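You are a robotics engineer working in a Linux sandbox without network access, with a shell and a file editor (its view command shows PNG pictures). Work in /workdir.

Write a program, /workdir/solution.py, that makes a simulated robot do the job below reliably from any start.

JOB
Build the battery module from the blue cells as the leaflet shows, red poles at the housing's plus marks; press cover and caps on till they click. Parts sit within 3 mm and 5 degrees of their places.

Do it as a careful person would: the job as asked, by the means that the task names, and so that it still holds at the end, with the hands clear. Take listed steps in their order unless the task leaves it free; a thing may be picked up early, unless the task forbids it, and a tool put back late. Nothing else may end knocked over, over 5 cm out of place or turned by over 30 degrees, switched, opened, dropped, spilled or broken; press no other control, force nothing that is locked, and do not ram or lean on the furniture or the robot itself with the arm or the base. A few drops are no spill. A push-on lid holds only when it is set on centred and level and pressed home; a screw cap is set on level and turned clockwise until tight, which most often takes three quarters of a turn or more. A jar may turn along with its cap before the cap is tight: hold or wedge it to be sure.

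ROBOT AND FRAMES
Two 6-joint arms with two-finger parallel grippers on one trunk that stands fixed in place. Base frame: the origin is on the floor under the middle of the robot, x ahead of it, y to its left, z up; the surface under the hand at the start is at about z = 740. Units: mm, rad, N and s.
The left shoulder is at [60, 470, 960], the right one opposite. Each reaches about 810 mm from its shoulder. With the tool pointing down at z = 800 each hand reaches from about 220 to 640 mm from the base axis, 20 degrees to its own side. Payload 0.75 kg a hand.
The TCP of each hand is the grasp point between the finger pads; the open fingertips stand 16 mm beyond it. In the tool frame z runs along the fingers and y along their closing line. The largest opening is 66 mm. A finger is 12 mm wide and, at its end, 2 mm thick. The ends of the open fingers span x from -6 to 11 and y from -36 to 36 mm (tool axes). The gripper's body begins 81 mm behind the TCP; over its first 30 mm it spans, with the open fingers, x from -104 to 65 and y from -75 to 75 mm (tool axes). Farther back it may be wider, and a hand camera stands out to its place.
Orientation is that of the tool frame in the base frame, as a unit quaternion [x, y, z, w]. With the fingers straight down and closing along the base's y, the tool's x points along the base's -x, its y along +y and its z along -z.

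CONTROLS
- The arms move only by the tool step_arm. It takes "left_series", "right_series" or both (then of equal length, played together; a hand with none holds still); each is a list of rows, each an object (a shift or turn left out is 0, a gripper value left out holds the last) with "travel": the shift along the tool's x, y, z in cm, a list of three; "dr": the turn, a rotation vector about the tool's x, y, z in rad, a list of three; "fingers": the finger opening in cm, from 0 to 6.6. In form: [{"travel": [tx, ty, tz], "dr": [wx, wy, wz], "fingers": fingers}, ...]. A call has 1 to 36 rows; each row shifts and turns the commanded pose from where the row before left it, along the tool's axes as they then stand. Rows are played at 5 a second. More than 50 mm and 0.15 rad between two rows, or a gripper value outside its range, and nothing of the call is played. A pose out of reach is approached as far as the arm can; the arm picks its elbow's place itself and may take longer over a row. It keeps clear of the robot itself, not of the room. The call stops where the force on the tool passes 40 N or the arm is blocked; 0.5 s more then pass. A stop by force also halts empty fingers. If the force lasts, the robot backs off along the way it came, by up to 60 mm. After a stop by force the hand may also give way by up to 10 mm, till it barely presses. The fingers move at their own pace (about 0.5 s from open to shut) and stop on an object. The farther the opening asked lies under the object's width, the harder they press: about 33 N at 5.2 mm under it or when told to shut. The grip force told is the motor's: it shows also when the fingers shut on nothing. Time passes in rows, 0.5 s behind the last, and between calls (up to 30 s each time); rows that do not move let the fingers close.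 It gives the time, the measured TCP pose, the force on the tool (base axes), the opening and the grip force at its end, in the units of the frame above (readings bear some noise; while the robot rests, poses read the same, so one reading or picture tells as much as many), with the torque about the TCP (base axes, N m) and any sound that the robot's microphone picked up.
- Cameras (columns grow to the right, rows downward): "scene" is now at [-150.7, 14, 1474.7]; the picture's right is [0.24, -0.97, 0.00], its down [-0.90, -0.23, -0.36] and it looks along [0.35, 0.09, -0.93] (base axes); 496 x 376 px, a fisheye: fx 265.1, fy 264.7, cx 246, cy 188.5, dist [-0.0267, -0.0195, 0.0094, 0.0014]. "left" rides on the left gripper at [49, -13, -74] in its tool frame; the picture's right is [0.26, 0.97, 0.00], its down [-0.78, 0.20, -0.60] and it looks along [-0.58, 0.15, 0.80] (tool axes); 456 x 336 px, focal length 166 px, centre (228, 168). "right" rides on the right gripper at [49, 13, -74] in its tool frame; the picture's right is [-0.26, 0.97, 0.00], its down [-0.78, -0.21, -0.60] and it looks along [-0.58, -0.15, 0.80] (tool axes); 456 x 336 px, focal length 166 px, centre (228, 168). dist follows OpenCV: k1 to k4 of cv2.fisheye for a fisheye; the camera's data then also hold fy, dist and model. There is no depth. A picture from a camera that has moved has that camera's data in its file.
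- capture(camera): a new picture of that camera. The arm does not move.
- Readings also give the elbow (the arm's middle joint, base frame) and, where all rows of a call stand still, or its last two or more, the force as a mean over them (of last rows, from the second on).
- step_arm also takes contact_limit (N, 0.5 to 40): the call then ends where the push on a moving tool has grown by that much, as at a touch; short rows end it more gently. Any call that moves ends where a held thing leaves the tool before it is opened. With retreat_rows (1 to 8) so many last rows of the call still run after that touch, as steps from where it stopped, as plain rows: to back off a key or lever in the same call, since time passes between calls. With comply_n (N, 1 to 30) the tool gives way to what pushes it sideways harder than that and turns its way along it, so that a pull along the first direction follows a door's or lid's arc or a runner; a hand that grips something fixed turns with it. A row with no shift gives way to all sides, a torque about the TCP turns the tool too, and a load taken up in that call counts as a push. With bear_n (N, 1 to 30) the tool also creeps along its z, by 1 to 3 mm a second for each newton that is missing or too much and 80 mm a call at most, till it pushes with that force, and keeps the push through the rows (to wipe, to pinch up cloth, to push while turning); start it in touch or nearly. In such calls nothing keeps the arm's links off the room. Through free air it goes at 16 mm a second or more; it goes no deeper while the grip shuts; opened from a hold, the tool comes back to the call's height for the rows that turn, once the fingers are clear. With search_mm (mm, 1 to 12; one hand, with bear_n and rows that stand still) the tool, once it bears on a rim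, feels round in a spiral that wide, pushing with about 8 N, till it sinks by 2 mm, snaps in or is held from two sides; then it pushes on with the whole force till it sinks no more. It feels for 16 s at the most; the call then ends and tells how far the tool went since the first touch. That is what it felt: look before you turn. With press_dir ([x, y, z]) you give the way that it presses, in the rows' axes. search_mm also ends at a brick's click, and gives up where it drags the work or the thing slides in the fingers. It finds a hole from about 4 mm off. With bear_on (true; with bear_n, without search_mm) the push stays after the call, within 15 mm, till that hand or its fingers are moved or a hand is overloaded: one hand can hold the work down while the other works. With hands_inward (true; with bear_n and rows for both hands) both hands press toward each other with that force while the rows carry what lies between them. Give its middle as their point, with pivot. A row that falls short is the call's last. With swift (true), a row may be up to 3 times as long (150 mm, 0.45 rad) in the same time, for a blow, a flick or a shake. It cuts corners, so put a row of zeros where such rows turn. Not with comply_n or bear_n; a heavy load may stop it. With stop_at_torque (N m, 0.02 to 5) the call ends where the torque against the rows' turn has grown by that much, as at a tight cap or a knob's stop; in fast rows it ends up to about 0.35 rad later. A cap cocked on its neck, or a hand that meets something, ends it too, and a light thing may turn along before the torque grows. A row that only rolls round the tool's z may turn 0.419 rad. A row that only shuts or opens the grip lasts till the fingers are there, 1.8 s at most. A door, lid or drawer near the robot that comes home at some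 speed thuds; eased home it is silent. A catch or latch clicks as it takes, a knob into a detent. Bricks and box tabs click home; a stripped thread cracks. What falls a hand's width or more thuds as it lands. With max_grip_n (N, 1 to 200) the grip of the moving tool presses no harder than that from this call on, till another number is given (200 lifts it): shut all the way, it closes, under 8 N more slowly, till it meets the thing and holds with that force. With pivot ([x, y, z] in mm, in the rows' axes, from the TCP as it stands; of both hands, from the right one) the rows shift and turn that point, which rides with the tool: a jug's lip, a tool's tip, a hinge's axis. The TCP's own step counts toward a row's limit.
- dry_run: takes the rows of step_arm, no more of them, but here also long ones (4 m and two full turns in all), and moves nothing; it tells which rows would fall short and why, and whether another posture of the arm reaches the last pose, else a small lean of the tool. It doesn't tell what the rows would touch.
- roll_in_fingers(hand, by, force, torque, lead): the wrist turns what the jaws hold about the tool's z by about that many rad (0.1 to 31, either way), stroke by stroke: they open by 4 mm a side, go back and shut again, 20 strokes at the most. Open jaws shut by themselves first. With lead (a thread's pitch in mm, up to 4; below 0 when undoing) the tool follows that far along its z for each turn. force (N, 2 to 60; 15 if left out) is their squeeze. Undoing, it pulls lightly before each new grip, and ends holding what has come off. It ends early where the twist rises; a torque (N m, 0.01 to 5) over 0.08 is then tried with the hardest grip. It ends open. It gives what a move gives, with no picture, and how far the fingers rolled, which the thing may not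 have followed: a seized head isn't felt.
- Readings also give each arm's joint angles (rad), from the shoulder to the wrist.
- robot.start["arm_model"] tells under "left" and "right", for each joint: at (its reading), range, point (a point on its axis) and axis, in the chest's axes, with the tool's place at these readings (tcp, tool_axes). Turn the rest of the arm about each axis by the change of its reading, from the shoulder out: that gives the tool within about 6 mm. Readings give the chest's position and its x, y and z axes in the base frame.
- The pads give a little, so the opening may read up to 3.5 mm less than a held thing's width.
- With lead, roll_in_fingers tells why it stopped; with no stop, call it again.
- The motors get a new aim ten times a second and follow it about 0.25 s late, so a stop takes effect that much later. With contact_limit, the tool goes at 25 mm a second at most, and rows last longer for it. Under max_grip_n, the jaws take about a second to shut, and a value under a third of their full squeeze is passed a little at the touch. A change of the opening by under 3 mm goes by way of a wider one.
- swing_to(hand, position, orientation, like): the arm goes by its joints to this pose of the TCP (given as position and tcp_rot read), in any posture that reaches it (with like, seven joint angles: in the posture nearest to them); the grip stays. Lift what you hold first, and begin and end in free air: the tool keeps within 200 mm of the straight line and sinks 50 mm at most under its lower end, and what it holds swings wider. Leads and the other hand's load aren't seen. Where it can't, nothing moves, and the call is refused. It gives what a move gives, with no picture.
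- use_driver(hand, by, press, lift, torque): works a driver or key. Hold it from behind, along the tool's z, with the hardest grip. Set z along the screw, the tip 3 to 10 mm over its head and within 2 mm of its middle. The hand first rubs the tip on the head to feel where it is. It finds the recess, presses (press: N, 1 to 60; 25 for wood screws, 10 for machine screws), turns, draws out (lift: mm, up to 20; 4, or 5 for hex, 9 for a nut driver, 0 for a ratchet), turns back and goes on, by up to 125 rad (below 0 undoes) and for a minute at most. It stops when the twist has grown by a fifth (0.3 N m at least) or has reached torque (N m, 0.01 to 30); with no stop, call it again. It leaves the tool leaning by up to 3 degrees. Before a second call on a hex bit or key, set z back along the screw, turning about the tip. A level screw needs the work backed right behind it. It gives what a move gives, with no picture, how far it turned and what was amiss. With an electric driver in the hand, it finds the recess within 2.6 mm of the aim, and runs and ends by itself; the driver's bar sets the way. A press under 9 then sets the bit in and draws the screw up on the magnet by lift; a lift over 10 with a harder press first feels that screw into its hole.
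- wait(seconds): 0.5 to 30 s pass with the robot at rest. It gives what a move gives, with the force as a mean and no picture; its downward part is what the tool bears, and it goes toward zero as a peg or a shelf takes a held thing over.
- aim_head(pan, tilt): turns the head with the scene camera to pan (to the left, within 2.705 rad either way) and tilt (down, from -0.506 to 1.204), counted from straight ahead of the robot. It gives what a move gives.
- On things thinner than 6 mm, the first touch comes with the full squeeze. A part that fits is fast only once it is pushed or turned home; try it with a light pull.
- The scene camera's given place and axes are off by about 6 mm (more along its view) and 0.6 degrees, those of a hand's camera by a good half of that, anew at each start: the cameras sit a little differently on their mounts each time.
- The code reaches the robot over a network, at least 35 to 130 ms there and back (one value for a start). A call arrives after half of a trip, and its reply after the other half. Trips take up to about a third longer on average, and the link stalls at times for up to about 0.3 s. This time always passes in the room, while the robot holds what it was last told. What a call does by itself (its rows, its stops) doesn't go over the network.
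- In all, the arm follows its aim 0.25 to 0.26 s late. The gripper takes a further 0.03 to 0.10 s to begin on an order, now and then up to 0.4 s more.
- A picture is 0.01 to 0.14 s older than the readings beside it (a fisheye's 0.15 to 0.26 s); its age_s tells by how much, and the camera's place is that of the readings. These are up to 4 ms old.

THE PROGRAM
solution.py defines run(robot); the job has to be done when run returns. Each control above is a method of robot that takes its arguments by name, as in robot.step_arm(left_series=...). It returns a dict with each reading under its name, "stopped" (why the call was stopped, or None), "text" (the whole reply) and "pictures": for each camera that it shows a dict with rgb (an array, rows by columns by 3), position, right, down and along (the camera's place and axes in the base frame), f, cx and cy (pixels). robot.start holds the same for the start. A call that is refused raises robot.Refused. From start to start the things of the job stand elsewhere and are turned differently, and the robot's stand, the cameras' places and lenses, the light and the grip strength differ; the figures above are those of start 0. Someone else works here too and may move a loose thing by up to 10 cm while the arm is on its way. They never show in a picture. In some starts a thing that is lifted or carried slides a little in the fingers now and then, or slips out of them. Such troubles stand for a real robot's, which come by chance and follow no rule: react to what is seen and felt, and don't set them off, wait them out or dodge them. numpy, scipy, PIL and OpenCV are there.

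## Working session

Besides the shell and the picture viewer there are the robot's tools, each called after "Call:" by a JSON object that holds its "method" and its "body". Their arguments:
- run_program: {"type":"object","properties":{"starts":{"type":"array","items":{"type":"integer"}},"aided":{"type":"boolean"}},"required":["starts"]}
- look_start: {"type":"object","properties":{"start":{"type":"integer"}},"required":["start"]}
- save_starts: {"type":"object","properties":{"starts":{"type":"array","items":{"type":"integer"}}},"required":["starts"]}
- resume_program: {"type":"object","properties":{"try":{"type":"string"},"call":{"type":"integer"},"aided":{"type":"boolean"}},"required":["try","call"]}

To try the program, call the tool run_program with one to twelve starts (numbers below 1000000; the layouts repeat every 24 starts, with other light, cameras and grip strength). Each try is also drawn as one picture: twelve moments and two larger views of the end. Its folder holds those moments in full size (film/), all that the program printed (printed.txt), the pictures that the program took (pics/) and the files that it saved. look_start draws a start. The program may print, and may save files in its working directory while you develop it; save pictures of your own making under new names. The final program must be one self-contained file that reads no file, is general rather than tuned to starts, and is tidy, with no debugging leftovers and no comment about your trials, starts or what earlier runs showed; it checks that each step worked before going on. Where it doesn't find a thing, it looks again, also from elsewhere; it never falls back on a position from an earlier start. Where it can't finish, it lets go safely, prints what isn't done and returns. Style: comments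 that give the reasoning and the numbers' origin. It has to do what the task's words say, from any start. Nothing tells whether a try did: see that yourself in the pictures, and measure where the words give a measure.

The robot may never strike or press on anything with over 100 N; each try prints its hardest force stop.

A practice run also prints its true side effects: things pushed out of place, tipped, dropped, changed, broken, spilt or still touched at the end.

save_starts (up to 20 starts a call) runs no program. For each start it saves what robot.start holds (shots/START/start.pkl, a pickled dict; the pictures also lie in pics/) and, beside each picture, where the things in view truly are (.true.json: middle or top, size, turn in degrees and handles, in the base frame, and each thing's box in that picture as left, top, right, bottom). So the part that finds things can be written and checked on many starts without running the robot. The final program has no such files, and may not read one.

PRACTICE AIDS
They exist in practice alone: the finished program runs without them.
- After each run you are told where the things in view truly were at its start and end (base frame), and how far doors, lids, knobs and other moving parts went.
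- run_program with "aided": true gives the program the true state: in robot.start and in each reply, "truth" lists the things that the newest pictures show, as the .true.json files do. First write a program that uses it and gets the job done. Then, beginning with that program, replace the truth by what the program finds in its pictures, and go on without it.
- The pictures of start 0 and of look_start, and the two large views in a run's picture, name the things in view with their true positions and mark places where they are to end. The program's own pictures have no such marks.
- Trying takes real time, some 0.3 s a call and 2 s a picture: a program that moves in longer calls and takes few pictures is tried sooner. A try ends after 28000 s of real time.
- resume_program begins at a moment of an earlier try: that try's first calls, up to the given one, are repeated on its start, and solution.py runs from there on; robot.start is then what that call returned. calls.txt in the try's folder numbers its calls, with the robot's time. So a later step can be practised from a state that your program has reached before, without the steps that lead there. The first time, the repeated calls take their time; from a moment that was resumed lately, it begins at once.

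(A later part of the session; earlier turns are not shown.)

Call:
{"method": "run_program", "body": {"starts": [3], "aided": true}}

```text
start 3: the program ran to its end; ended at 12 s after 16 calls; force stops 0; side effects: none; picture: runs/004_start3/film.png
truly, at the start (base frame, mm): blue cell middle [352.0, 292.0, 791.0], turned 132.0 degrees; blue cell middle [395.0, 455.0, 797.0], turned -90.0 degrees; blue cell middle [322.0, 602.0, 791.0], turned -141.0 degrees; blue cell middle [602.0, 336.0, 791.0], turned -34.0 degrees; blue cell middle [477.0, 423.0, 797.0], turned -63.0 degrees; blue cell middle [653.0, 535.0, 791.0], turned 112.0 degrees; busbar carrier middle [581.0, -122.0, 761.0], turned 83.0 degrees; copper strap middle [616.0, 152.0, 745.0], turned 92.0 degrees; copper strap middle [328.0, 35.0, 745.0], turned 33.0 degrees; copper strap middle [465.0, -300.0, 745.0], turned 136.0 degrees; copper strap middle [339.0, -144.0, 745.0], turned -62.0 degrees; copper strap middle [544.0, -116.0, 745.0], turned -81.0 degrees; silver strap middle [358.0, -79.0, 745.0], turned -50.0 degrees; busbar cover middle [464.0, -119.0, 748.0], turned -83.0 degrees; black pole cap middle [607.0, 250.0, 750.0], turned 33.0 degrees; module housing middle [485.0, 150.0, 793.0], turned -90.0 degrees
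truly, at the end (base frame, mm): blue cell middle [352.0, 292.0, 791.0], turned 132.0 degrees; blue cell middle [395.0, 455.0, 797.0], turned -90.0 degrees; blue cell middle [322.0, 602.0, 791.0], turned -141.0 degrees; blue cell middle [602.0, 336.0, 791.0], turned -34.0 degrees; blue cell middle [477.0, 423.0, 797.0], turned -63.0 degrees; blue cell middle [653.0, 535.0, 791.0], turned 112.0 degrees; busbar carrier middle [581.0, -122.0, 761.0], turned 83.0 degrees; copper strap middle [616.0, 152.0, 745.0], turned 92.0 degrees; copper strap middle [328.0, 35.0, 745.0], turned 33.0 degrees; copper strap middle [465.0, -300.0, 745.0], turned 136.0 degrees; copper strap middle [339.0, -144.0, 745.0], turned -62.0 degrees; copper strap middle [544.0, -116.0, 745.0], turned -81.0 degrees; silver strap middle [358.0, -79.0, 745.0], turned -50.0 degrees; busbar cover middle [464.0, -119.0, 748.0], turned -83.0 degrees; black pole cap middle [607.0, 250.0, 750.0], turned 33.0 degrees; module housing middle [485.0, 150.0, 793.0], turned -90.0 degrees
: [740.0, 756.0]}, {'name': 'black pole cap', 'centre': [607.0, 250.0, 750.0], 'size': [16.0, 16.0, 20.0], 'yaw': 33.0, 'tilt': 0, 'foot_top_z': [740.0, 760.0]}, {'name': 'module housing', 'centre': [485.0, 150.0, 793.0], 'size': [237.0, 65.0, 94.0], 'yaw': -90.0, 'tilt': 0, 'foot_top_z': [746.0, 840.0]}]
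[339.5, -93.3, 1033.6] [-0.003, 1.0, -0.009, -0.007]
[339.5, -93.3, 1033.6] [-0.003, 1.0, -0.009, -0.007]
[339.6, -93.3, 1033.6] [-0.003, 1.0, -0.009, -0.007]
time_s: 2.5
left_position: [360.8, 210.8, 1035.5]
left_tcp_rot: [0.002, 1.0, 0.007, -0.01]
left_ft_force: [-2.9, 1.1, -1.7]
left_mean force: [-3.0, 1.94, -1.8]
left_moment: [-0.02, -0.14, 0.06]
left_finger_gap: 66.0
left_grip_force: 0.0
left_joint angles: [0.71, 0.145, 0.0, 1.47, 0.002, 1.552, 0.707]
left_elbow: [137.1, 403.0, 1247.9]
right_position: [339.6, -93.3, 1033.6]
right_tcp_rot: [-0.003, 1.0, -0.009, -0.007]
right_ft_force: [-0.3, -1.6, -0.3]
right_mean force: [-1.44, -1.46, -0.93]
right_moment: [0.01, -0.1, -0.1]
right_finger_gap: 66.0
right_grip_force: 0.1
right_joint angles: [0.932, 0.412, 0.0, 1.086, 0.002, 1.669, 0.927]
right_elbow: [164.0, -329.8, 1210.9]
right joints allow a turn about the tool's z of: [2.094, -3.84]
chest position: [-0.1, 0.1, 959.8]
chest axes: [[1.0, 0.0, 0.0], [0.0, 1.0, 0.0], [0.0, 0.0, 1.0]]
head pan, tilt: [0.333, 1.096]
left goal [350, 400, 1050] got [ 351.7  394.8 1048.8] [-0.46  0.11  0.23] None [] [8.0, -2.4, 3.6] t 4.1 real 0.88
right goal [520, -50, 950] got [517.3 -52.6 949.4] [-0.34  0.76 -0.07] None [] [-13.3, -14.1, -2.9] t 5.7 real 0.92
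cap ['stopped', 'text', 'taken', 'truth', 'pictures'] 2.84
right goal [600, -50, 920] got [561.9 -50.1 935.4] [ 0.5   2.46 -0.1 ] None [] [-7.2, -7.9, 0.6] t 6.9 real 0.54
cap ['stopped', 'text', 'taken', 'truth', 'pictures'] 1.21
right goal [600, 50, 920] got [561.9 -50.1 935.4] [ 0.5   2.46 -0.1 ] None [] [-5.4, -5.3, 0.8] t 7.8 real 0.45
cap ['stopped', 'text', 'taken', 'truth', 'pictures'] 1.15
right goal [480, 100, 930] got [562.  -50.3 934.9] [  0.23 -27.54  -0.23] None [] [-6.6, -8.3, -0.4] t 8.8 real 0.45
cap ['stopped', 'text', 'taken', 'truth', 'pictures'] 1.17
right goal [400, 100, 900] got [557.8 -49.  926.3] [ -0.23 -26.35  -0.12] None [] [-4.1, -5.2, -1.8] t 9.9 real 0.52
cap ['stopped', 'text', 'taken', 'truth', 'pictures'] 1.13
right goal [400, -200, 1000] got [ 398.4 -196.1  999.2] [ 0.34 -0.69  0.11] None [] [7.9, 8.3, 2.9] t 12.0 real 1.02
cap ['stopped', 'text', 'taken', 'truth', 'pictures'] 4.97
```

```bash
cd /workdir; ls -R runs/004_start3; head -c 1500 runs/004_start3/printed.txt; echo; cat runs/004_start3/calls.txt | cut -c1-400
```

```text
runs/004_start3:
calls.txt
film
film.png
pics
printed.txt
solution.py

runs/004_start3/film:
00_0s.png
01_0s.png
02_6s.png
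03_6s.png
04_6s.png
05_12s.png
06_12s.png
07_12s.png
08_12s.png
09_12s.png
10_12s.png
11_12s.png

runs/004_start3/pics:
000_left.json
000_left.png
000_right.json
000_right.png
000_scene.json
000_scene.png
007_right.json
007_right.png
009_right.json
009_right.png
011_right.json
011_right.png
013_right.json
013_right.png
015_right.json
015_right.png
018_scene.json
018_scene.png
/workdir/runs/004_start3 ['.link', 'solution.py', 'printed.txt', 'pics'] True 3.13.15 (main, Aug  5 2026, 12:25:43) [GCC 15.3.0] 2
['Refused', 'start']
[{'name': 'blue cell', 'centre': [352.0, 292.0, 791.0], 'size': [26.0, 58.0, 101.0], 'yaw': 132.0, 'tilt': 0, 'foot_top_z': [740.0, 841.0]}, {'name': 'blue cell', 'centre': [395.0, 455.0, 797.0], 'size': [26.0, 58.0, 101.0], 'yaw': -90.0, 'tilt': 0, 'foot_top_z': [746.0, 847.0]}, {'name': 'blue cell', 'centre': [322.0, 602.0, 791.0], 'size': [26.0, 58.0, 101.0], 'yaw': -141.0, 'tilt': 0, 'foot_top_z': [740.0, 841.0]}, {'name': 'blue cell', 'centre': [602.0, 336.0, 791.0], 'size': [26.0, 58.0, 101.0], 'yaw': -34.0, 'tilt': 0, 'foot_top_z': [740.0, 841.0]}, {'name': 'blue cell', 'centre': [477.0, 423.0, 797.0], 'size': [26.0, 58.0, 101.0], 'yaw': -63.0, 'tilt': 0, 'foot_top_z': [746.0, 847.0]}, {'name': 'blue cell', 'centre': [653.0, 535.0, 791.0], 'size': [26.0, 58.0, 101.0], 'yaw': 112.0, 'tilt': 0, 'foot_top_z': [740.0, 841.0]}, {'name': 'busbar carrier', 'centre': [581.0, -122.0, 761.0], 'size': [237.0, 58.0, 18.0], 'yaw': 83.0, 'tilt': 0, 'foot_top_z': [752.0, 770.0]}, {'name': 'copper strap', 'centre': [616.0, 152.0, 745.0], 'size': [45.0, 13.0, 11.0], 'yaw': 92.0, 'tilt': 0, 'foot_top_z': [740.0, 751.0]}, {'name': 'copper strap', 'centre': [328.0, 35.0, 745.0], 'size': [45.0, 13.0, 11.0], 'yaw': 33.0, 'tilt': 0, 'foot_top_z': [740.0, 751.0]}, {'name':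 'copper strap', 'centre': [465.0, -300.0, 745.0], 'size': [45.0, 13.0, 
1 0.8 s step_arm
2 1.7 s step_arm
3 2.5 s step_arm
4 4.1 s step_arm
5 5.7 s step_arm
6 5.8 s capture
7 6.9 s step_arm
8 7.0 s capture
9 7.8 s step_arm
10 7.9 s capture
11 8.8 s step_arm
12 8.9 s capture
13 9.9 s step_arm
14 10.0 s capture
15 12.0 s step_arm
16 12.1 s capture
```

View /workdir/runs/004_start3/film.png

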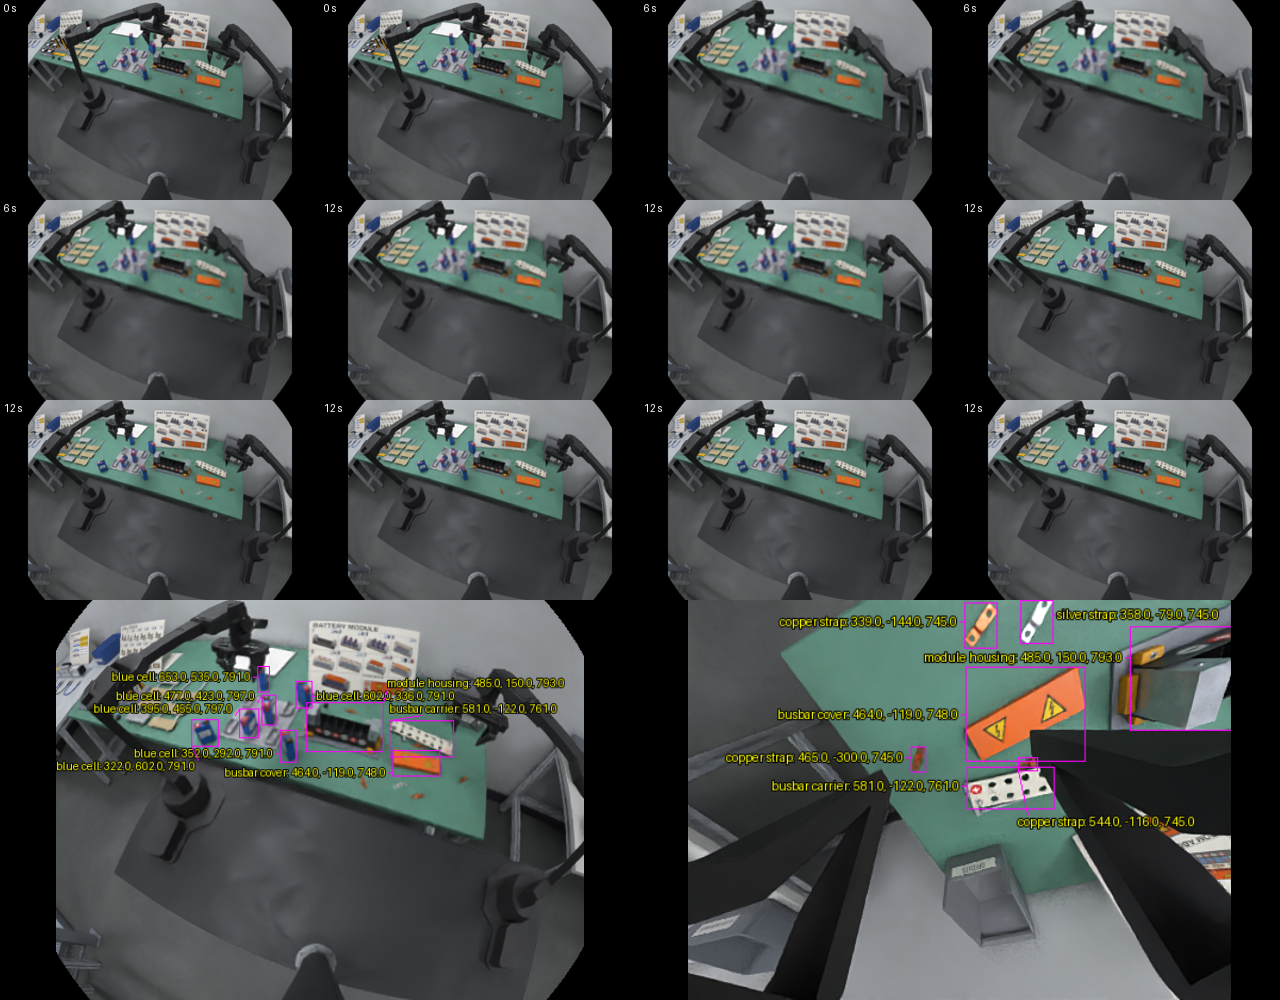

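```bash
cd /workdir; python3 -c "
import cv2
for n in ('007','009'):
    im=cv2.imread(f'runs/004_start3/pics/{n}_right.png')
    cv2.imwrite(f'/tmp/a{n}.png',cv2.resize(im[::-1,::-1],None,fx=3,fy=3,interpolation=cv2.INTER_CUBIC))
"
python3 - <<'E'
import json,glob
for s in range(26):
    t=json.load(open(f'/workdir/shots/{s}/pics/000_scene.true.json'))
    print(s,len(t['things']),[(th['name'],th['centre'],th['yaw'],th['size']) for th in t['things'] if th['name'] not in ('blue cell','copper strap','silver strap','busbar cover','busbar carrier','red pole cap','black pole cap')])
E
```

```text
0 16 []
1 16 []
2 16 []
3 16 [('module housing', [485.0, 150.0, 793.0], -90.0, [237.0, 65.0, 94.0])]
4 16 []
5 16 []
6 16 []
7 16 []
8 16 []
9 16 []
10 16 []
11 16 []
12 16 []
13 16 []
14 16 []
15 16 []
16 16 [('module housing', [435.0, 49.0, 793.0], -90.0, [237.0, 65.0, 94.0])]
17 16 [('module housing', [485.0, -50.0, 793.0], -90.0, [237.0, 65.0, 94.0])]
18 16 []
19 16 []
20 16 []
21 16 []
22 16 []
23 16 []
24 16 [('module housing', [435.0, 100.0, 793.0], -90.0, [237.0, 65.0, 94.0])]
25 16 []
```

View /tmp/a009.png

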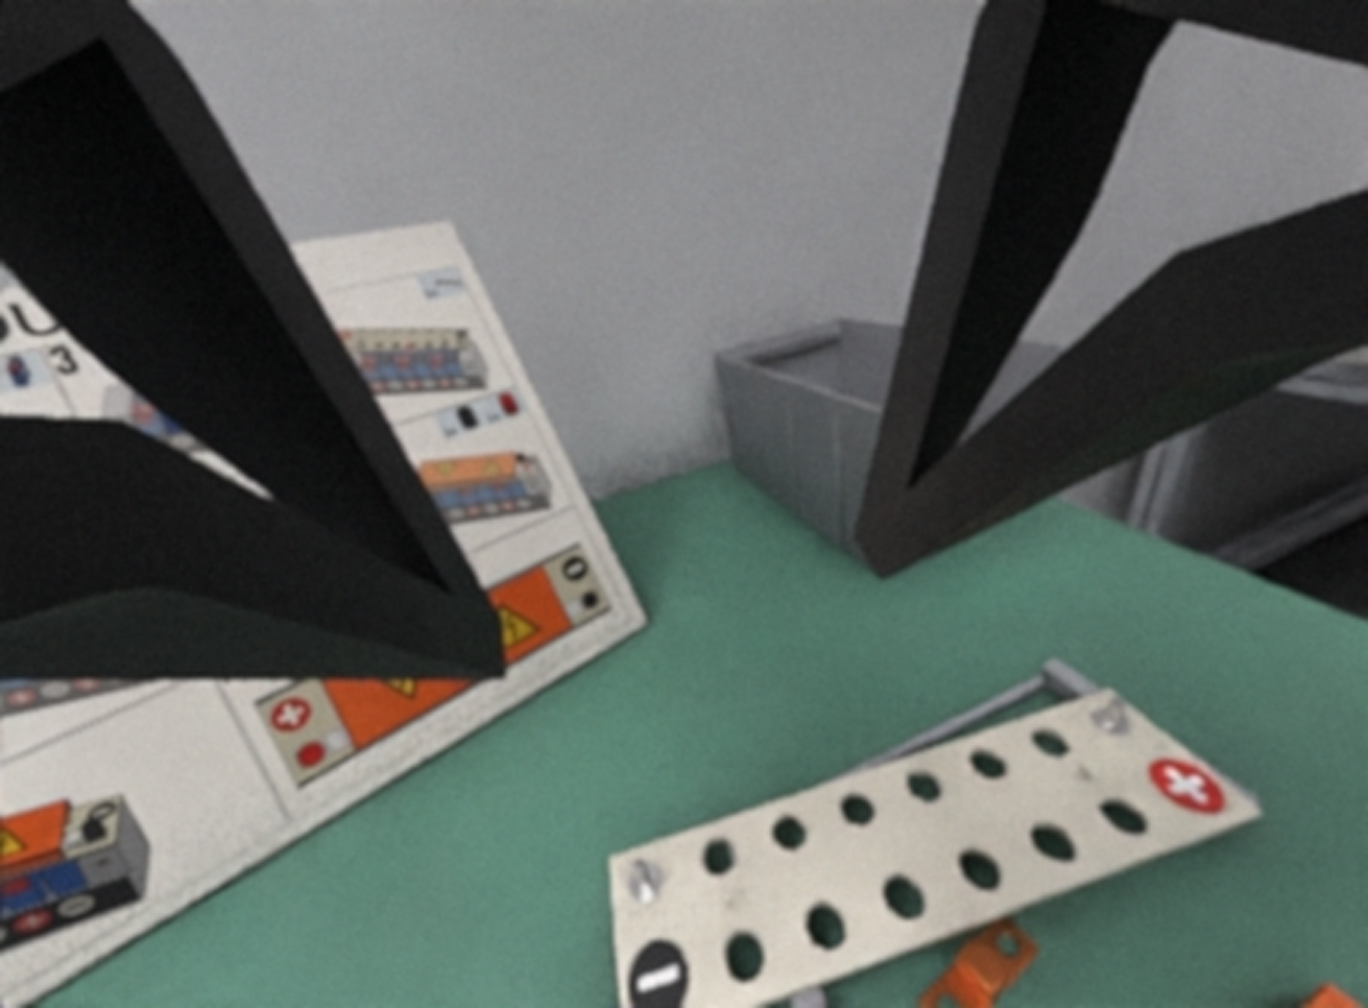

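```bash
mkdir -p /workdir/dev; cd /workdir; cat > dev/kin.py <<'E'
import numpy as np
from scipy.spatial.transform import Rotation as Rot
DOWN=np.array([[-1.,0,0],[0,1,0],[0,0,-1]])
Rx=lambda a:Rot.from_euler('x',a,degrees=True).as_matrix()
Ry=lambda a:Rot.from_euler('y',a,degrees=True).as_matrix()
Rz=lambda a:Rot.from_euler('z',a,degrees=True).as_matrix()
def pose(r,s):
    return np.array(r[s+'_position'],float), Rot.from_quat(r[s+'_tcp_rot']).as_matrix()
def rows(p0,R0,p1,R1,step=45,ang=0.14):
    rv=Rot.from_matrix(R0.T@R1).as_rotvec()
    n=int(max(1,np.ceil(np.linalg.norm(p1-p0)/step),np.ceil(np.linalg.norm(rv)/ang)))
    out=[];R=R0
    for i in range(n):
        out.append({'travel':[float(x) for x in R.T@(p1-p0)/n/10],'dr':[float(x) for x in rv/n]})
        R=R@Rot.from_rotvec(rv/n).as_matrix()
    return out
def fk_model(m,q,chest=np.array([0,0,960.])):
    R=np.eye(3);t=np.zeros(3)
    for i in range(7):
        a=np.array(m['axis'][i])
        if not a.any(): continue
        a=a/np.linalg.norm(a);p=np.array(m['point'][i])
        Ri=Rot.from_rotvec(a*(q[i]-m['at'][i])).as_matrix()
        t=R@(p-Ri@p)+t;R=R@Ri
    return R@np.array(m['tcp'])+t+chest, R@np.array(m['tool_axes']).T
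E
python3 - <<'E'
import pickle,sys,numpy as np
sys.path.insert(0,'dev')
from kin import *
np.set_printoptions(precision=3,suppress=True,linewidth=160)
for s in (0,1,2,3,4):
  d=pickle.load(open(f'shots/{s}/start.pkl','rb'))
  for side in('left','right'):
    m=d['arm_model'][side]
    p,R=fk_model(m,np.zeros(7))
    print(s,side,p,R.ravel())
    if s==0:
        # points & axes at zero
        Rr=np.eye(3);t=np.zeros(3)
        for i in range(7):
            a=np.array(m['axis'][i])
            if not a.any(): continue
            pt=np.array(m['point'][i])
            print('  ',i,Rr@pt+t,Rr@a)
            Ri=Rot.from_rotvec(a*(0-m['at'][i])).as_matrix()
            t=Rr@(pt-Ri@pt)+t;Rr=Rr@Ri
    p,R=pose(d,side)
    c=d['pictures'][side]
    print('    cam',R.T@(c['position']-p),R.T@c['right'],R.T@c['down'],R.T@c['along'],c['f'],c['cx'],c['cy'])
  c=d['pictures']['scene'];print({k:v for k,v in c.items() if k!='rgb'},d['head pan, tilt'])
E
```

```text
0 left [ 119.379  470.074 1759.653] [ 1.     0.001 -0.001 -0.001  1.    -0.     0.001  0.     1.   ]
   0 [ 60. 470. -48.] [ 0.  0. -1.]
   1 [ 60. 470.   0.] [-0.  1.  0.]
   3 [119.576 470.027 299.98 ] [-0.  1. -0.]
   4 [119.512 470.013 499.954] [ 0.  0. -1.]
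   5 [119.535 469.973 599.909] [-0.  1.  0.]
   6 [119.438 469.99  704.631] [ 0.  0. -1.]
    cam [ 49.482 -12.965 -73.606] [0.255 0.967 0.   ] [-0.776  0.205 -0.597] [-0.577  0.152  0.802] 165.6 228.0 168.0
0 right [ 119.533 -470.08  1759.756] [ 1.    -0.001 -0.001  0.001  1.    -0.     0.001 -0.     1.   ]
   0 [  60.  -470.   -48.1] [0. 0. 1.]
   1 [  60. -470.   -0.] [-0.  1.  0.]
   3 [ 119.579 -469.98   299.987] [-0.  1.  0.]
   4 [ 119.541 -469.976  499.948] [-0.  0.  1.]
   5 [ 119.532 -469.995  599.996] [-0.  1.  0.]
   6 [ 119.546 -470.046  704.727] [ 0. -0.  1.]
    cam [ 48.037  13.103 -74.204] [-0.254  0.967  0.   ] [-0.776 -0.204 -0.597] [-0.577 -0.152  0.803] 165.6 228.0 168.0
{'position': array([-150.7,   14. , 1474.7]), 'right': array([ 0.242, -0.97 ,  0.   ]), 'down': array([-0.904, -0.226, -0.362]), 'along': array([ 0.352,  0.088, -0.932]), 'f': 265.1, 'cx': 246.0, 'cy': 188.5, 'fy': 264.7, 'dist': array([-0.027, -0.019,  0.009,  0.001]), 'model': 'fisheye', 'age_s': 0.208} [0.244, 1.201]
1 left [ 119.453  470.029 1759.71 ] [ 1.     0.001 -0.001 -0.001  1.    -0.     0.001 -0.     1.   ]
    cam [ 50.05  -12.464 -73.136] [ 0.256  0.967 -0.001] [-0.775  0.205 -0.597] [-0.577  0.154  0.802] 165.6 228.0 168.0
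1 right [ 119.57  -470.046 1759.756] [ 1.    -0.001 -0.001  0.001  1.     0.     0.001 -0.     1.   ]
    cam [ 47.986  13.109 -73.999] [-0.255  0.967 -0.003] [-0.776 -0.207 -0.595] [-0.576 -0.15   0.803] 165.6 228.0 168.0
{'position': array([-146.3,   22.6, 1480. ]), 'right': array([ 0.349, -0.937,  0.   ]), 'down': array([-0.841, -0.314, -0.442]), 'along': array([ 0.414,  0.154, -0.897]), 'f': 265.1, 'cx': 246.0, 'cy': 188.5, 'fy': 264.7, 'dist': array([-0.027, -0.019,  0.009,  0.001]), 'model': 'fisheye', 'age_s': 0.195} [0.358, 1.114]
2 left [ 119.637  470.019 1759.817] [ 1.     0.001 -0.001 -0.001  1.     0.     0.001  0.     1.   ]
    cam [ 48.686 -12.318 -73.676] [ 0.257  0.966 -0.001] [-0.776  0.206 -0.596] [-0.576  0.154  0.803] 165.6 228.0 168.0
2 right [ 119.488 -470.024 1759.672] [ 1.    -0.001 -0.001  0.001  1.     0.     0.001 -0.     1.   ]
    cam [ 48.122  12.396 -74.447] [-0.256  0.967  0.001] [-0.776 -0.205 -0.597] [-0.577 -0.153  0.802] 165.6 228.0 168.0
{'position': array([-150.9,   14.8, 1474.8]), 'right': array([ 0.255, -0.967,  0.   ]), 'down': array([-0.901, -0.237, -0.362]), 'along': array([ 0.35 ,  0.092, -0.932]), 'f': 265.1, 'cx': 246.0, 'cy': 188.5, 'fy': 264.7, 'dist': array([-0.027, -0.019,  0.009,  0.001]), 'model': 'fisheye', 'age_s': 0.185} [0.258, 1.201]
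3 left [ 119.366  469.971 1759.712] [ 1.     0.001 -0.001 -0.001  1.    -0.     0.001  0.     1.   ]
    cam [ 47.475 -13.201 -73.52 ] [ 0.256  0.967 -0.002] [-0.775  0.205 -0.597] [-0.577  0.154  0.802] 165.6 228.0 168.0
3 right [ 119.498 -469.925 1759.768] [ 1.    -0.001 -0.001  0.001  1.     0.     0.001  0.     1.   ]
    cam [ 49.211  12.708 -74.08 ] [-0.258  0.966 -0.001] [-0.776 -0.208 -0.596] [-0.576 -0.153  0.803] 165.6 228.0 168.0
{'position': array([-144.6,   21.6, 1481.2]), 'right': array([ 0.328, -0.945,  0.   ]), 'down': array([-0.84 , -0.291, -0.458]), 'along': array([ 0.432,  0.15 , -0.889]), 'f': 265.1, 'cx': 246.0, 'cy': 188.5, 'fy': 264.7, 'dist': array([-0.027, -0.019,  0.009,  0.001]), 'model': 'fisheye', 'age_s': 0.232} [0.333, 1.096]
4 left [ 119.395  470.064 1759.755] [ 1.     0.001 -0.001 -0.001  1.     0.     0.001  0.     1.   ]
    cam [ 48.873 -14.167 -73.488] [ 0.257  0.966 -0.   ] [-0.775  0.206 -0.598] [-0.578  0.154  0.802] 165.6 228.0 168.0
4 right [ 119.52  -469.991 1759.778] [ 1.    -0.001 -0.001  0.001  1.    -0.     0.001  0.     1.   ]
    cam [ 48.757  13.35  -74.016] [-0.257  0.967  0.001] [-0.776 -0.205 -0.597] [-0.577 -0.154  0.802] 165.6 228.0 168.0
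{'position': array([-132.7,  -22.2, 1493.4]), 'right': array([-0.287, -0.958,  0.   ]), 'down': array([-0.766,  0.229, -0.601]), 'along': array([ 0.576, -0.172, -0.799]), 'f': 265.1, 'cx': 246.0, 'cy': 188.5, 'fy': 264.7, 'dist': array([-0.027, -0.019,  0.009,  0.001]), 'model': 'fisheye', 'age_s': 0.164} [-0.291, 0.927]
```

```bash
cd /workdir; cat >> dev/kin.py <<'E'
SH={'left':np.array([60.,470,960]),'right':np.array([60.,-470,960])}
SG={'left':-1.,'right':1.}
LIM=np.array([[-3.054,3.054],[-1.815,1.2217],[0.035,3.106],[-3.054,3.054],[-1.8326,2.199],[-3.054,3.054]])
def rz(a): c,s=np.cos(a),np.sin(a); return np.array([[c,-s,0],[s,c,0],[0,0,1.]])
def ry(a): c,s=np.cos(a),np.sin(a); return np.array([[c,0,s],[0,1.,0],[-s,0,c]])
def fk(side,q):
    g=SG[side]
    R=rz(g*q[0])@ry(q[1]); p=SH[side]+R@[59.5,0,300]
    R=R@ry(q[2]); p=p+R@[0,0,300]
    R=R@rz(g*q[3])@ry(q[4])@rz(g*q[5])
    return p+R@[0,0,199.75],R
def ik(side,p,R):
    g=SG[side]; w=p-R[:,2]*199.75-SH[side]
    a=np.arctan2(w[1],w[0]); r=np.hypot(w[0],w[1]); d=np.hypot(r,w[2])
    L1=np.hypot(59.5,300);L2=300;o=np.arctan2(59.5,300)
    c=(d*d-L1*L1-L2*L2)/(2*L1*L2)
    if abs(c)>1: return []
    e=np.arccos(c)
    q2=np.arctan2(r,w[2])-np.arctan2(L2*np.sin(e),L1+L2*np.cos(e))-o
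    q3=e+o
    M=(rz(a)@ry(q2+q3)).T@R
    out=[]
    for sg in (1,-1):
        q5=sg*np.arccos(np.clip(M[2,2],-1,1))
        q4=np.arctan2(sg*M[1,2],sg*M[0,2]); q6=np.arctan2(sg*M[2,1],-sg*M[2,0])
        q=np.array([g*a,q2,q3,g*q4,q5,g*q6])
        if (q>=LIM[:,0]).all() and (q<=LIM[:,1]).all(): out.append(q)
    return out
def q7(q): return [float(x) for x in (q[0],q[1],0,q[2],q[3],q[4],q[5])]
def q6(r,side): return np.array(r[side+'_joint angles'])[[0,1,3,4,5,6]]
CAM={'left':(np.array([49,-13,-74.]),np.array([[0.256,0.967,0],[-0.776,0.205,-0.597],[-0.577,0.153,0.802]]).T),
     'right':(np.array([49,13,-74.]),np.array([[-0.256,0.967,0],[-0.776,-0.205,-0.597],[-0.577,-0.153,0.802]]).T)}
def unproject(c,uv):
    uv=np.atleast_2d(uv).astype(float)
    x=(uv[:,0]-c['cx'])/c['f'];y=(uv[:,1]-c['cy'])/c.get('fy',c['f'])
    if c.get('model')=='fisheye':
        rd=np.hypot(x,y)+1e-12;t=rd.copy();k=c['dist']
        for _ in range(10): t=rd/(1+k[0]*t**2+k[1]*t**4+k[2]*t**6+k[3]*t**8)
        d=np.stack([np.sin(t)*x/rd,np.sin(t)*y/rd,np.cos(t)],1)
    else: d=np.stack([x,y,np.ones_like(x)],1)
    return d@np.array([c['right'],c['down'],c['along']])
def onplane(c,uv,z):
    d=unproject(c,uv);p=np.array(c['position'])
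    return p+d*((z-p[2])/d[:,2:3])
def project(c,P):
    v=(np.atleast_2d(P)-c['position'])@np.array([c['right'],c['down'],c['along']]).T
    if c.get('model')=='fisheye':
        r=np.hypot(v[:,0],v[:,1])+1e-12;t=np.arctan2(r,v[:,2]);k=c['dist']
        td=t*(1+k[0]*t**2+k[1]*t**4+k[2]*t**6+k[3]*t**8)
        return np.stack([c['cx']+c['f']*td*v[:,0]/r,c['cy']+c['fy']*td*v[:,1]/r],1)
    return np.stack([c['cx']+c['f']*v[:,0]/v[:,2],c['cy']+c['f']*v[:,1]/v[:,2]],1)
E
python3 - <<'E'
import pickle,sys,numpy as np,json,cv2
sys.path.insert(0,'dev')
from kin import *
np.set_printoptions(precision=3,suppress=True,linewidth=160)
d=pickle.load(open(f'shots/3/start.pkl','rb'))
for s in('left','right'):
    print(fk(s,q6(d,s))[0],pose(d,s)[0],ik(s,*pose(d,s)),q6(d,s))
c=d['pictures']['scene']
print(onplane(c,[[238,86],[335,95]],740))
# top-down mosaics of all layouts
ims=[]
for s in range(24):
    d=pickle.load(open(f'shots/{s}/start.pkl','rb'));c=d['pictures']['scene']
    X,Y=np.meshgrid(np.arange(900,150,-3.),np.arange(800,-700,-3.),indexing='ij')
    uv=project(c,np.stack([X.ravel(),Y.ravel(),np.full(X.size,745.)],1)).reshape(X.shape+(2,)).astype(np.float32)
    im=cv2.remap(c['rgb'][:,:,::-1].copy(),uv[...,0],uv[...,1],cv2.INTER_CUBIC)
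    cv2.putText(im,str(s),(5,20),0,0.7,(0,255,255),2)
    ims.append(im)
for k in range(2):
    cv2.imwrite(f'/tmp/m{k}.png',np.vstack([np.hstack(ims[k*12+i*3:k*12+i*3+3]) for i in range(4)]))
E
```

```text
[ 361.003  210.753 1035.303] [ 361.1  210.6 1035.4] [array([0.71 , 0.144, 1.471, 0.003, 1.548, 0.706])] [0.71  0.145 1.47  0.002 1.55  0.707]
[ 339.503  -93.653 1033.204] [ 339.8  -93.5 1033.6] [array([ 0.933,  0.412,  1.085, -0.002,  1.668,  0.926])] [0.932 0.412 1.086 0.    1.669 0.927]
[[664.774 338.054 740.   ]
 [770.003 -67.066 740.   ]]
```

View /tmp/m0.png

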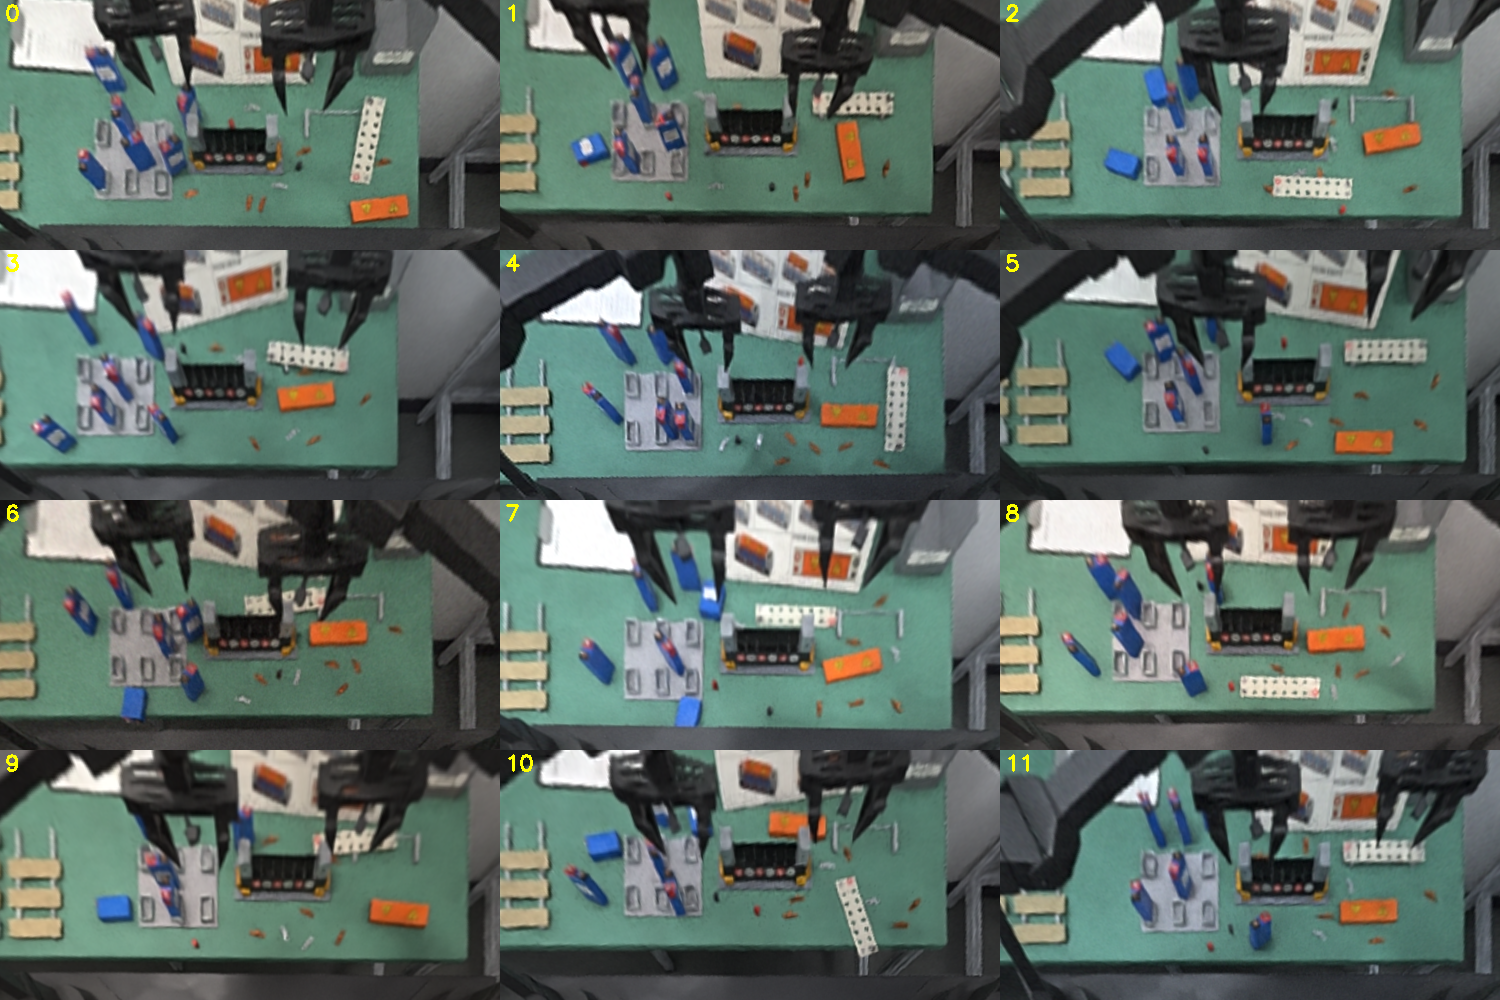

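View /tmp/m1.png

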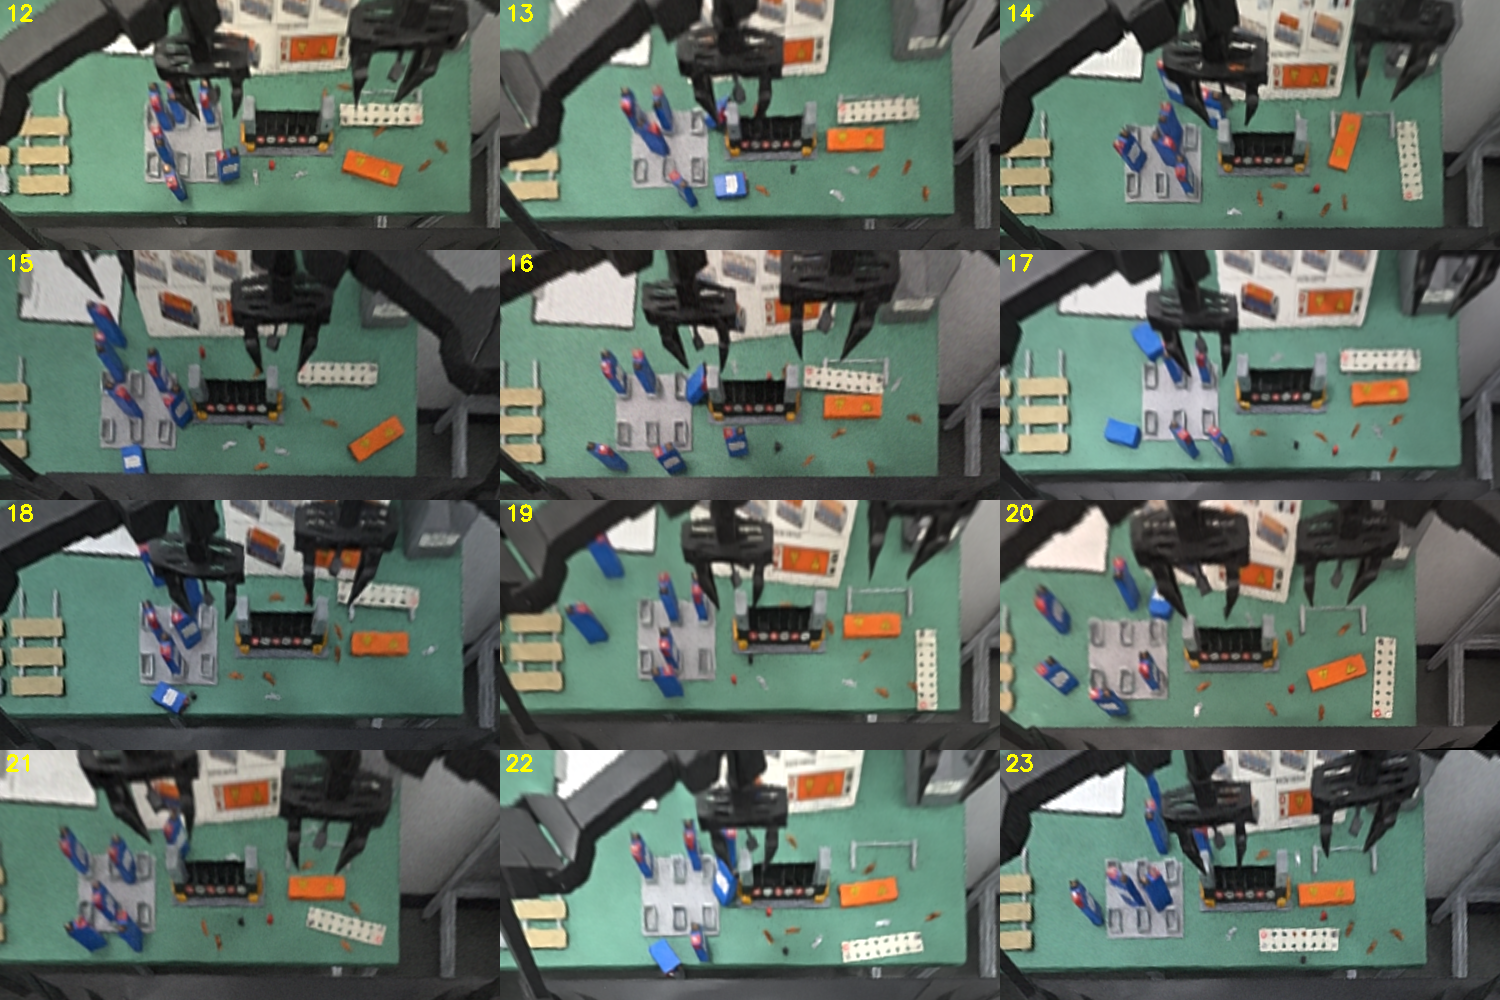

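```bash
cd /workdir; cat > dev/ex.py <<'E'
import numpy as np,time,pickle
from kin import *
np.set_printoptions(precision=2,suppress=True,linewidth=160)
class Ex:
    def __init__(s,robot): s.robot=robot; s.r=robot.start; s.log=[]
    def rep(s,side,p,R,tag):
        p1,R1=pose(s.r,side)
        print(tag,side,'goal',np.array(p),'err',p1-p,np.degrees(Rot.from_matrix(R1@R.T).as_rotvec()),s.r['stopped'],s.r[side+'_ft_force'],'q',q6(s.r,side),'t',s.r['time_s'])
    def go(s,side,p,R,**kw):
        p0,R0=pose(s.r,side)
        s.r=s.robot.step_arm(**{side+'_series':rows(p0,R0,np.array(p,float),R)},**kw)
        s.rep(side,p,R,'go')
    def swing(s,side,p,R,like=None):
        kw={} if like is None else {'like':q7(like)}
        try:
            s.r=s.robot.swing_to(hand=side,position=[float(x) for x in p],orientation=[float(x) for x in Rot.from_matrix(R).as_quat()],**kw)
        except s.robot.Refused as e:
            print('refused',p,e); return False
        s.rep(side,p,R,'swing'); return True
    def grip(s,side,w,**kw):
        s.r=s.robot.step_arm(**{side+'_series':[{'fingers':w/10}]},**kw)
        print('grip',w,s.r[side+'_finger_gap'],s.r[side+'_grip_force'])
    def cap(s,c):
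        x=s.robot.capture(camera=c)
        s.log.append(dict(cam=c,pic=x['pictures'][c],r={k:v for k,v in s.r.items() if k not in('pictures','text')},truth=x.get('truth')))
        return x['pictures'][c]
    def save(s): pickle.dump(s.log,open('log.pkl','wb'))
E
cat > solution.py <<'E'
import sys; sys.path.insert(0,'/workdir/dev')
from ex import *
def run(robot):
    e=Ex(robot)
    e.go('left',[350,450,1050],DOWN)
    R=Ry(-70)@Rz(180)@DOWN
    for y,x,z in ((-100,560,960),(-230,640,960),(-130,640,960),(-30,630,960),(-30,610,890),(-130,610,890),(-230,610,890)):
        R=Rz(15)@Ry(-65)@Rz(180)@DOWN
        print(ik('right',np.array([x,y,z]),R))
        if e.swing('right',[x,y,z],R): e.cap('right')
    e.swing('right',[500,-200,1000],R)
    e.swing('right',[380,-200,950],DOWN)
    for i in range(4): e.go('right',[380,-200,950],DOWN)
    for i in range(6): 
        e.r=robot.step_arm(right_series=[{'travel':[0,0.1,0]}]); print(e.r['right_position'])
    for i in range(6): 
        e.r=robot.step_arm(right_series=[{'travel':[0,-0.1,0]}]); print(e.r['right_position'])
    for i in range(6): 
        e.r=robot.step_arm(right_series=[{'travel':[0,0,0.1]}]); print(e.r['right_position'])
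    for i in range(6): 
        e.r=robot.step_arm(right_series=[{'travel':[0,0,-0.1]}]); print(e.r['right_position'])
    e.save()
E
```

```text
(no output)
```

Call:
{"method": "run_program", "body": {"starts": [11]}}

```text
start 11: the program ran to its end; ended at 39 s after 45 calls; force stops 0; side effects: none; picture: runs/005_start11/film.png
truly, at the start (base frame, mm): blue cell middle [321.0, 14.0, 791.0], turned 36.0 degrees; blue cell middle [470.0, 235.0, 797.0], turned -106.0 degrees; blue cell middle [395.0, 340.0, 797.0], turned 90.0 degrees; blue cell middle [678.0, 159.0, 791.0], turned 74.0 degrees; blue cell middle [638.0, 239.0, 791.0], turned 110.0 degrees; blue cell middle [631.0, 314.0, 791.0], turned 111.0 degrees; busbar carrier middle [577.0, -350.0, 761.0], turned -90.0 degrees; copper strap middle [572.0, 14.0, 745.0], turned -92.0 degrees; copper strap middle [395.0, -182.0, 745.0], turned 93.0 degrees; copper strap middle [322.0, -334.0, 745.0], turned 95.0 degrees; copper strap middle [457.0, -495.0, 745.0], turned 42.0 degrees; copper strap middle [606.0, -122.0, 745.0], turned -180.0 degrees; silver strap middle [489.0, -254.0, 745.0], turned 24.0 degrees; silver strap middle [341.0, -163.0, 745.0], turned 55.0 degrees; busbar cover middle [403.0, -305.0, 748.0], turned -89.0 degrees; red pole cap middle [300.0, 163.0, 750.0], turned -76.0 degrees
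truly, at the end (base frame, mm): blue cell middle [321.0, 14.0, 791.0], turned 36.0 degrees; blue cell middle [470.0, 235.0, 797.0], turned -106.0 degrees; blue cell middle [395.0, 340.0, 797.0], turned 90.0 degrees; blue cell middle [678.0, 159.0, 791.0], turned 74.0 degrees; blue cell middle [638.0, 239.0, 791.0], turned 110.0 degrees; blue cell middle [631.0, 314.0, 791.0], turned 111.0 degrees; busbar carrier middle [577.0, -350.0, 761.0], turned -90.0 degrees; copper strap middle [572.0, 14.0, 745.0], turned -92.0 degrees; copper strap middle [395.0, -182.0, 745.0], turned 93.0 degrees; copper strap middle [322.0, -334.0, 745.0], turned 95.0 degrees; copper strap middle [457.0, -495.0, 745.0], turned 42.0 degrees; silver strap middle [489.0, -254.0, 745.0], turned 24.0 degrees; silver strap middle [341.0, -163.0, 745.0], turned 55.0 degrees; busbar cover middle [403.0, -305.0, 748.0], turned -89.0 degrees; red pole cap middle [300.0, 163.0, 750.0], turned -76.0 degrees; black pole cap middle [353.0, 102.0, 750.0], turned -113.0 degrees
0] err [ -2.8  -2.6 -13.8] [-0.64  1.38 -0.16] None [-8.8, -6.4, 2.6] q [ 0.63  0.64  1.37 -1.44  0.34 -1.55] t 8.1
[array([ 0.78,  0.85,  0.95, -1.09,  0.53, -1.87]), array([ 0.78,  0.85,  0.95,  2.05, -0.53,  1.27])]
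swing right goal [630 -30 960] err [ -4.2  -0.8 -16.4] [-0.8   1.2   0.13] None [-11.9, -11.4, 2.1] q [ 0.79  0.86  0.97 -1.1   0.53 -1.86] t 9.4
[array([ 0.81,  0.9 ,  1.11, -1.45,  0.49, -1.45]), array([ 0.81,  0.9 ,  1.11,  1.69, -0.49,  1.69])]
swing right goal [610 -30 890] err [-0.6 -2.2 -9.3] [-0.49  0.73 -0.26] None [1.4, 1.3, 2.4] q [ 0.81  0.91  1.11 -1.45  0.5  -1.46] t 10.6
[array([ 0.66,  0.69,  1.53, -2.  ,  0.4 , -0.93]), array([ 0.66,  0.69,  1.53,  1.14, -0.4 ,  2.21])]
swing right goal [ 610 -130  890] err [-13.2  20.8 -14.1] [0.76 1.44 1.28] None [8.1, 14.7, -2.8] q [ 0.7   0.71  1.52 -1.99  0.4  -0.91] t 12.1
[array([ 0.48,  0.55,  1.8 , -2.6 ,  0.38, -0.42]), array([ 0.48,  0.55,  1.8 ,  0.54, -0.38,  2.72])]
swing right goal [ 610 -230  890] err [ -3.9   1.  -21.2] [-0.97  2.01  0.22] None [8.1, 6.0, -5.3] q [ 0.48  0.58  1.8  -2.59  0.38 -0.42] t 13.5
swing right goal [ 500 -200 1000] err [  0.9  -0.8 -14.9] [-0.7   1.12 -0.23] None [7.2, 4.7, -4.2] q [ 0.7   0.15  2.04 -1.85  0.41 -1.07] t 15.2
swing right goal [ 380 -200  950] err [-2.7 -4.6 -7.6] [-0.92  0.69  0.34] None [-6.6, -6.7, -1.4] q [ 0.7   0.25  1.64 -0.    1.27  0.69] t 18.1
go right goal [ 380 -200  950] err [-0.2 -0.8 -1.4] [-0.23  0.57 -0.23] None [-5.3, -6.3, -2.1] q [0.7  0.26 1.61 0.   1.29 0.7 ] t 18.8
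go right goal [ 380 -200  950] err [-0.1  1.2 -1.3] [-0.11  0.23 -0.11] None [-1.4, -2.2, -2.4] q [0.7  0.26 1.61 0.   1.28 0.7 ] t 19.6
go right goal [ 380 -200  950] err [ 0.1  1.3 -1.2] [-0.11  0.11 -0.23] None [0.1, 1.0, -2.5] q [0.7  0.26 1.61 0.   1.28 0.7 ] t 20.4
go right goal [ 380 -200  950] err [ 1.3  1.6 -1.1] [ 0.   -0.23  0.  ] None [6.6, 6.8, 0.4] q [ 0.7   0.25  1.61 -0.    1.27  0.7 ] t 21.1
[381.3, -198.4, 949.0]
[381.3, -198.4, 949.0]
[381.2, -198.5, 949.2]
[380.7, -197.6, 949.5]
[379.7, -196.1, 950.0]
[379.6, -195.4, 950.3]
[379.6, -195.3, 950.4]
[379.8, -195.1, 950.5]
[379.8, -195.1, 950.6]
[379.9, -195.1, 950.7]
[379.7, -195.2, 950.6]
[380.7, -196.5, 950.3]
[380.2, -196.8, 948.8]
[379.9, -197.2, 947.9]
[380.4, -196.8, 948.1]
[380.5, -196.7, 947.6]
[380.5, -196.8, 947.6]
[381.2, -196.4, 947.5]
[381.2, -196.5, 947.4]
[380.8, -196.9, 947.4]
[380.3, -197.1, 947.5]
[379.6, -197.7, 947.4]
[379.2, -198.1, 947.5]
[379.0, -198.2, 947.7]
```

```bash
cd /workdir; ls runs/005_start11/pics; python3 -c "
import cv2,glob,numpy as np
fs=sorted(glob.glob('runs/005_start11/pics/*right.png'))[1:]
ims=[cv2.imread(f) for f in fs]
print(fs)
while len(ims)<9: ims.append(ims[0]*0)
cv2.imwrite('/tmp/a.png',np.vstack([np.hstack(ims[i*3:i*3+3]) for i in range(3)]))
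"
```

```text
000_left.json
000_left.png
000_right.json
000_right.png
000_scene.json
000_scene.png
004_right.json
004_right.png
006_right.json
006_right.png
008_right.json
008_right.png
010_right.json
010_right.png
013_right.json
013_right.png
015_right.json
015_right.png
017_right.json
017_right.png
['runs/005_start11/pics/004_right.png', 'runs/005_start11/pics/006_right.png', 'runs/005_start11/pics/008_right.png', 'runs/005_start11/pics/010_right.png', 'runs/005_start11/pics/013_right.png', 'runs/005_start11/pics/015_right.png', 'runs/005_start11/pics/017_right.png']
```

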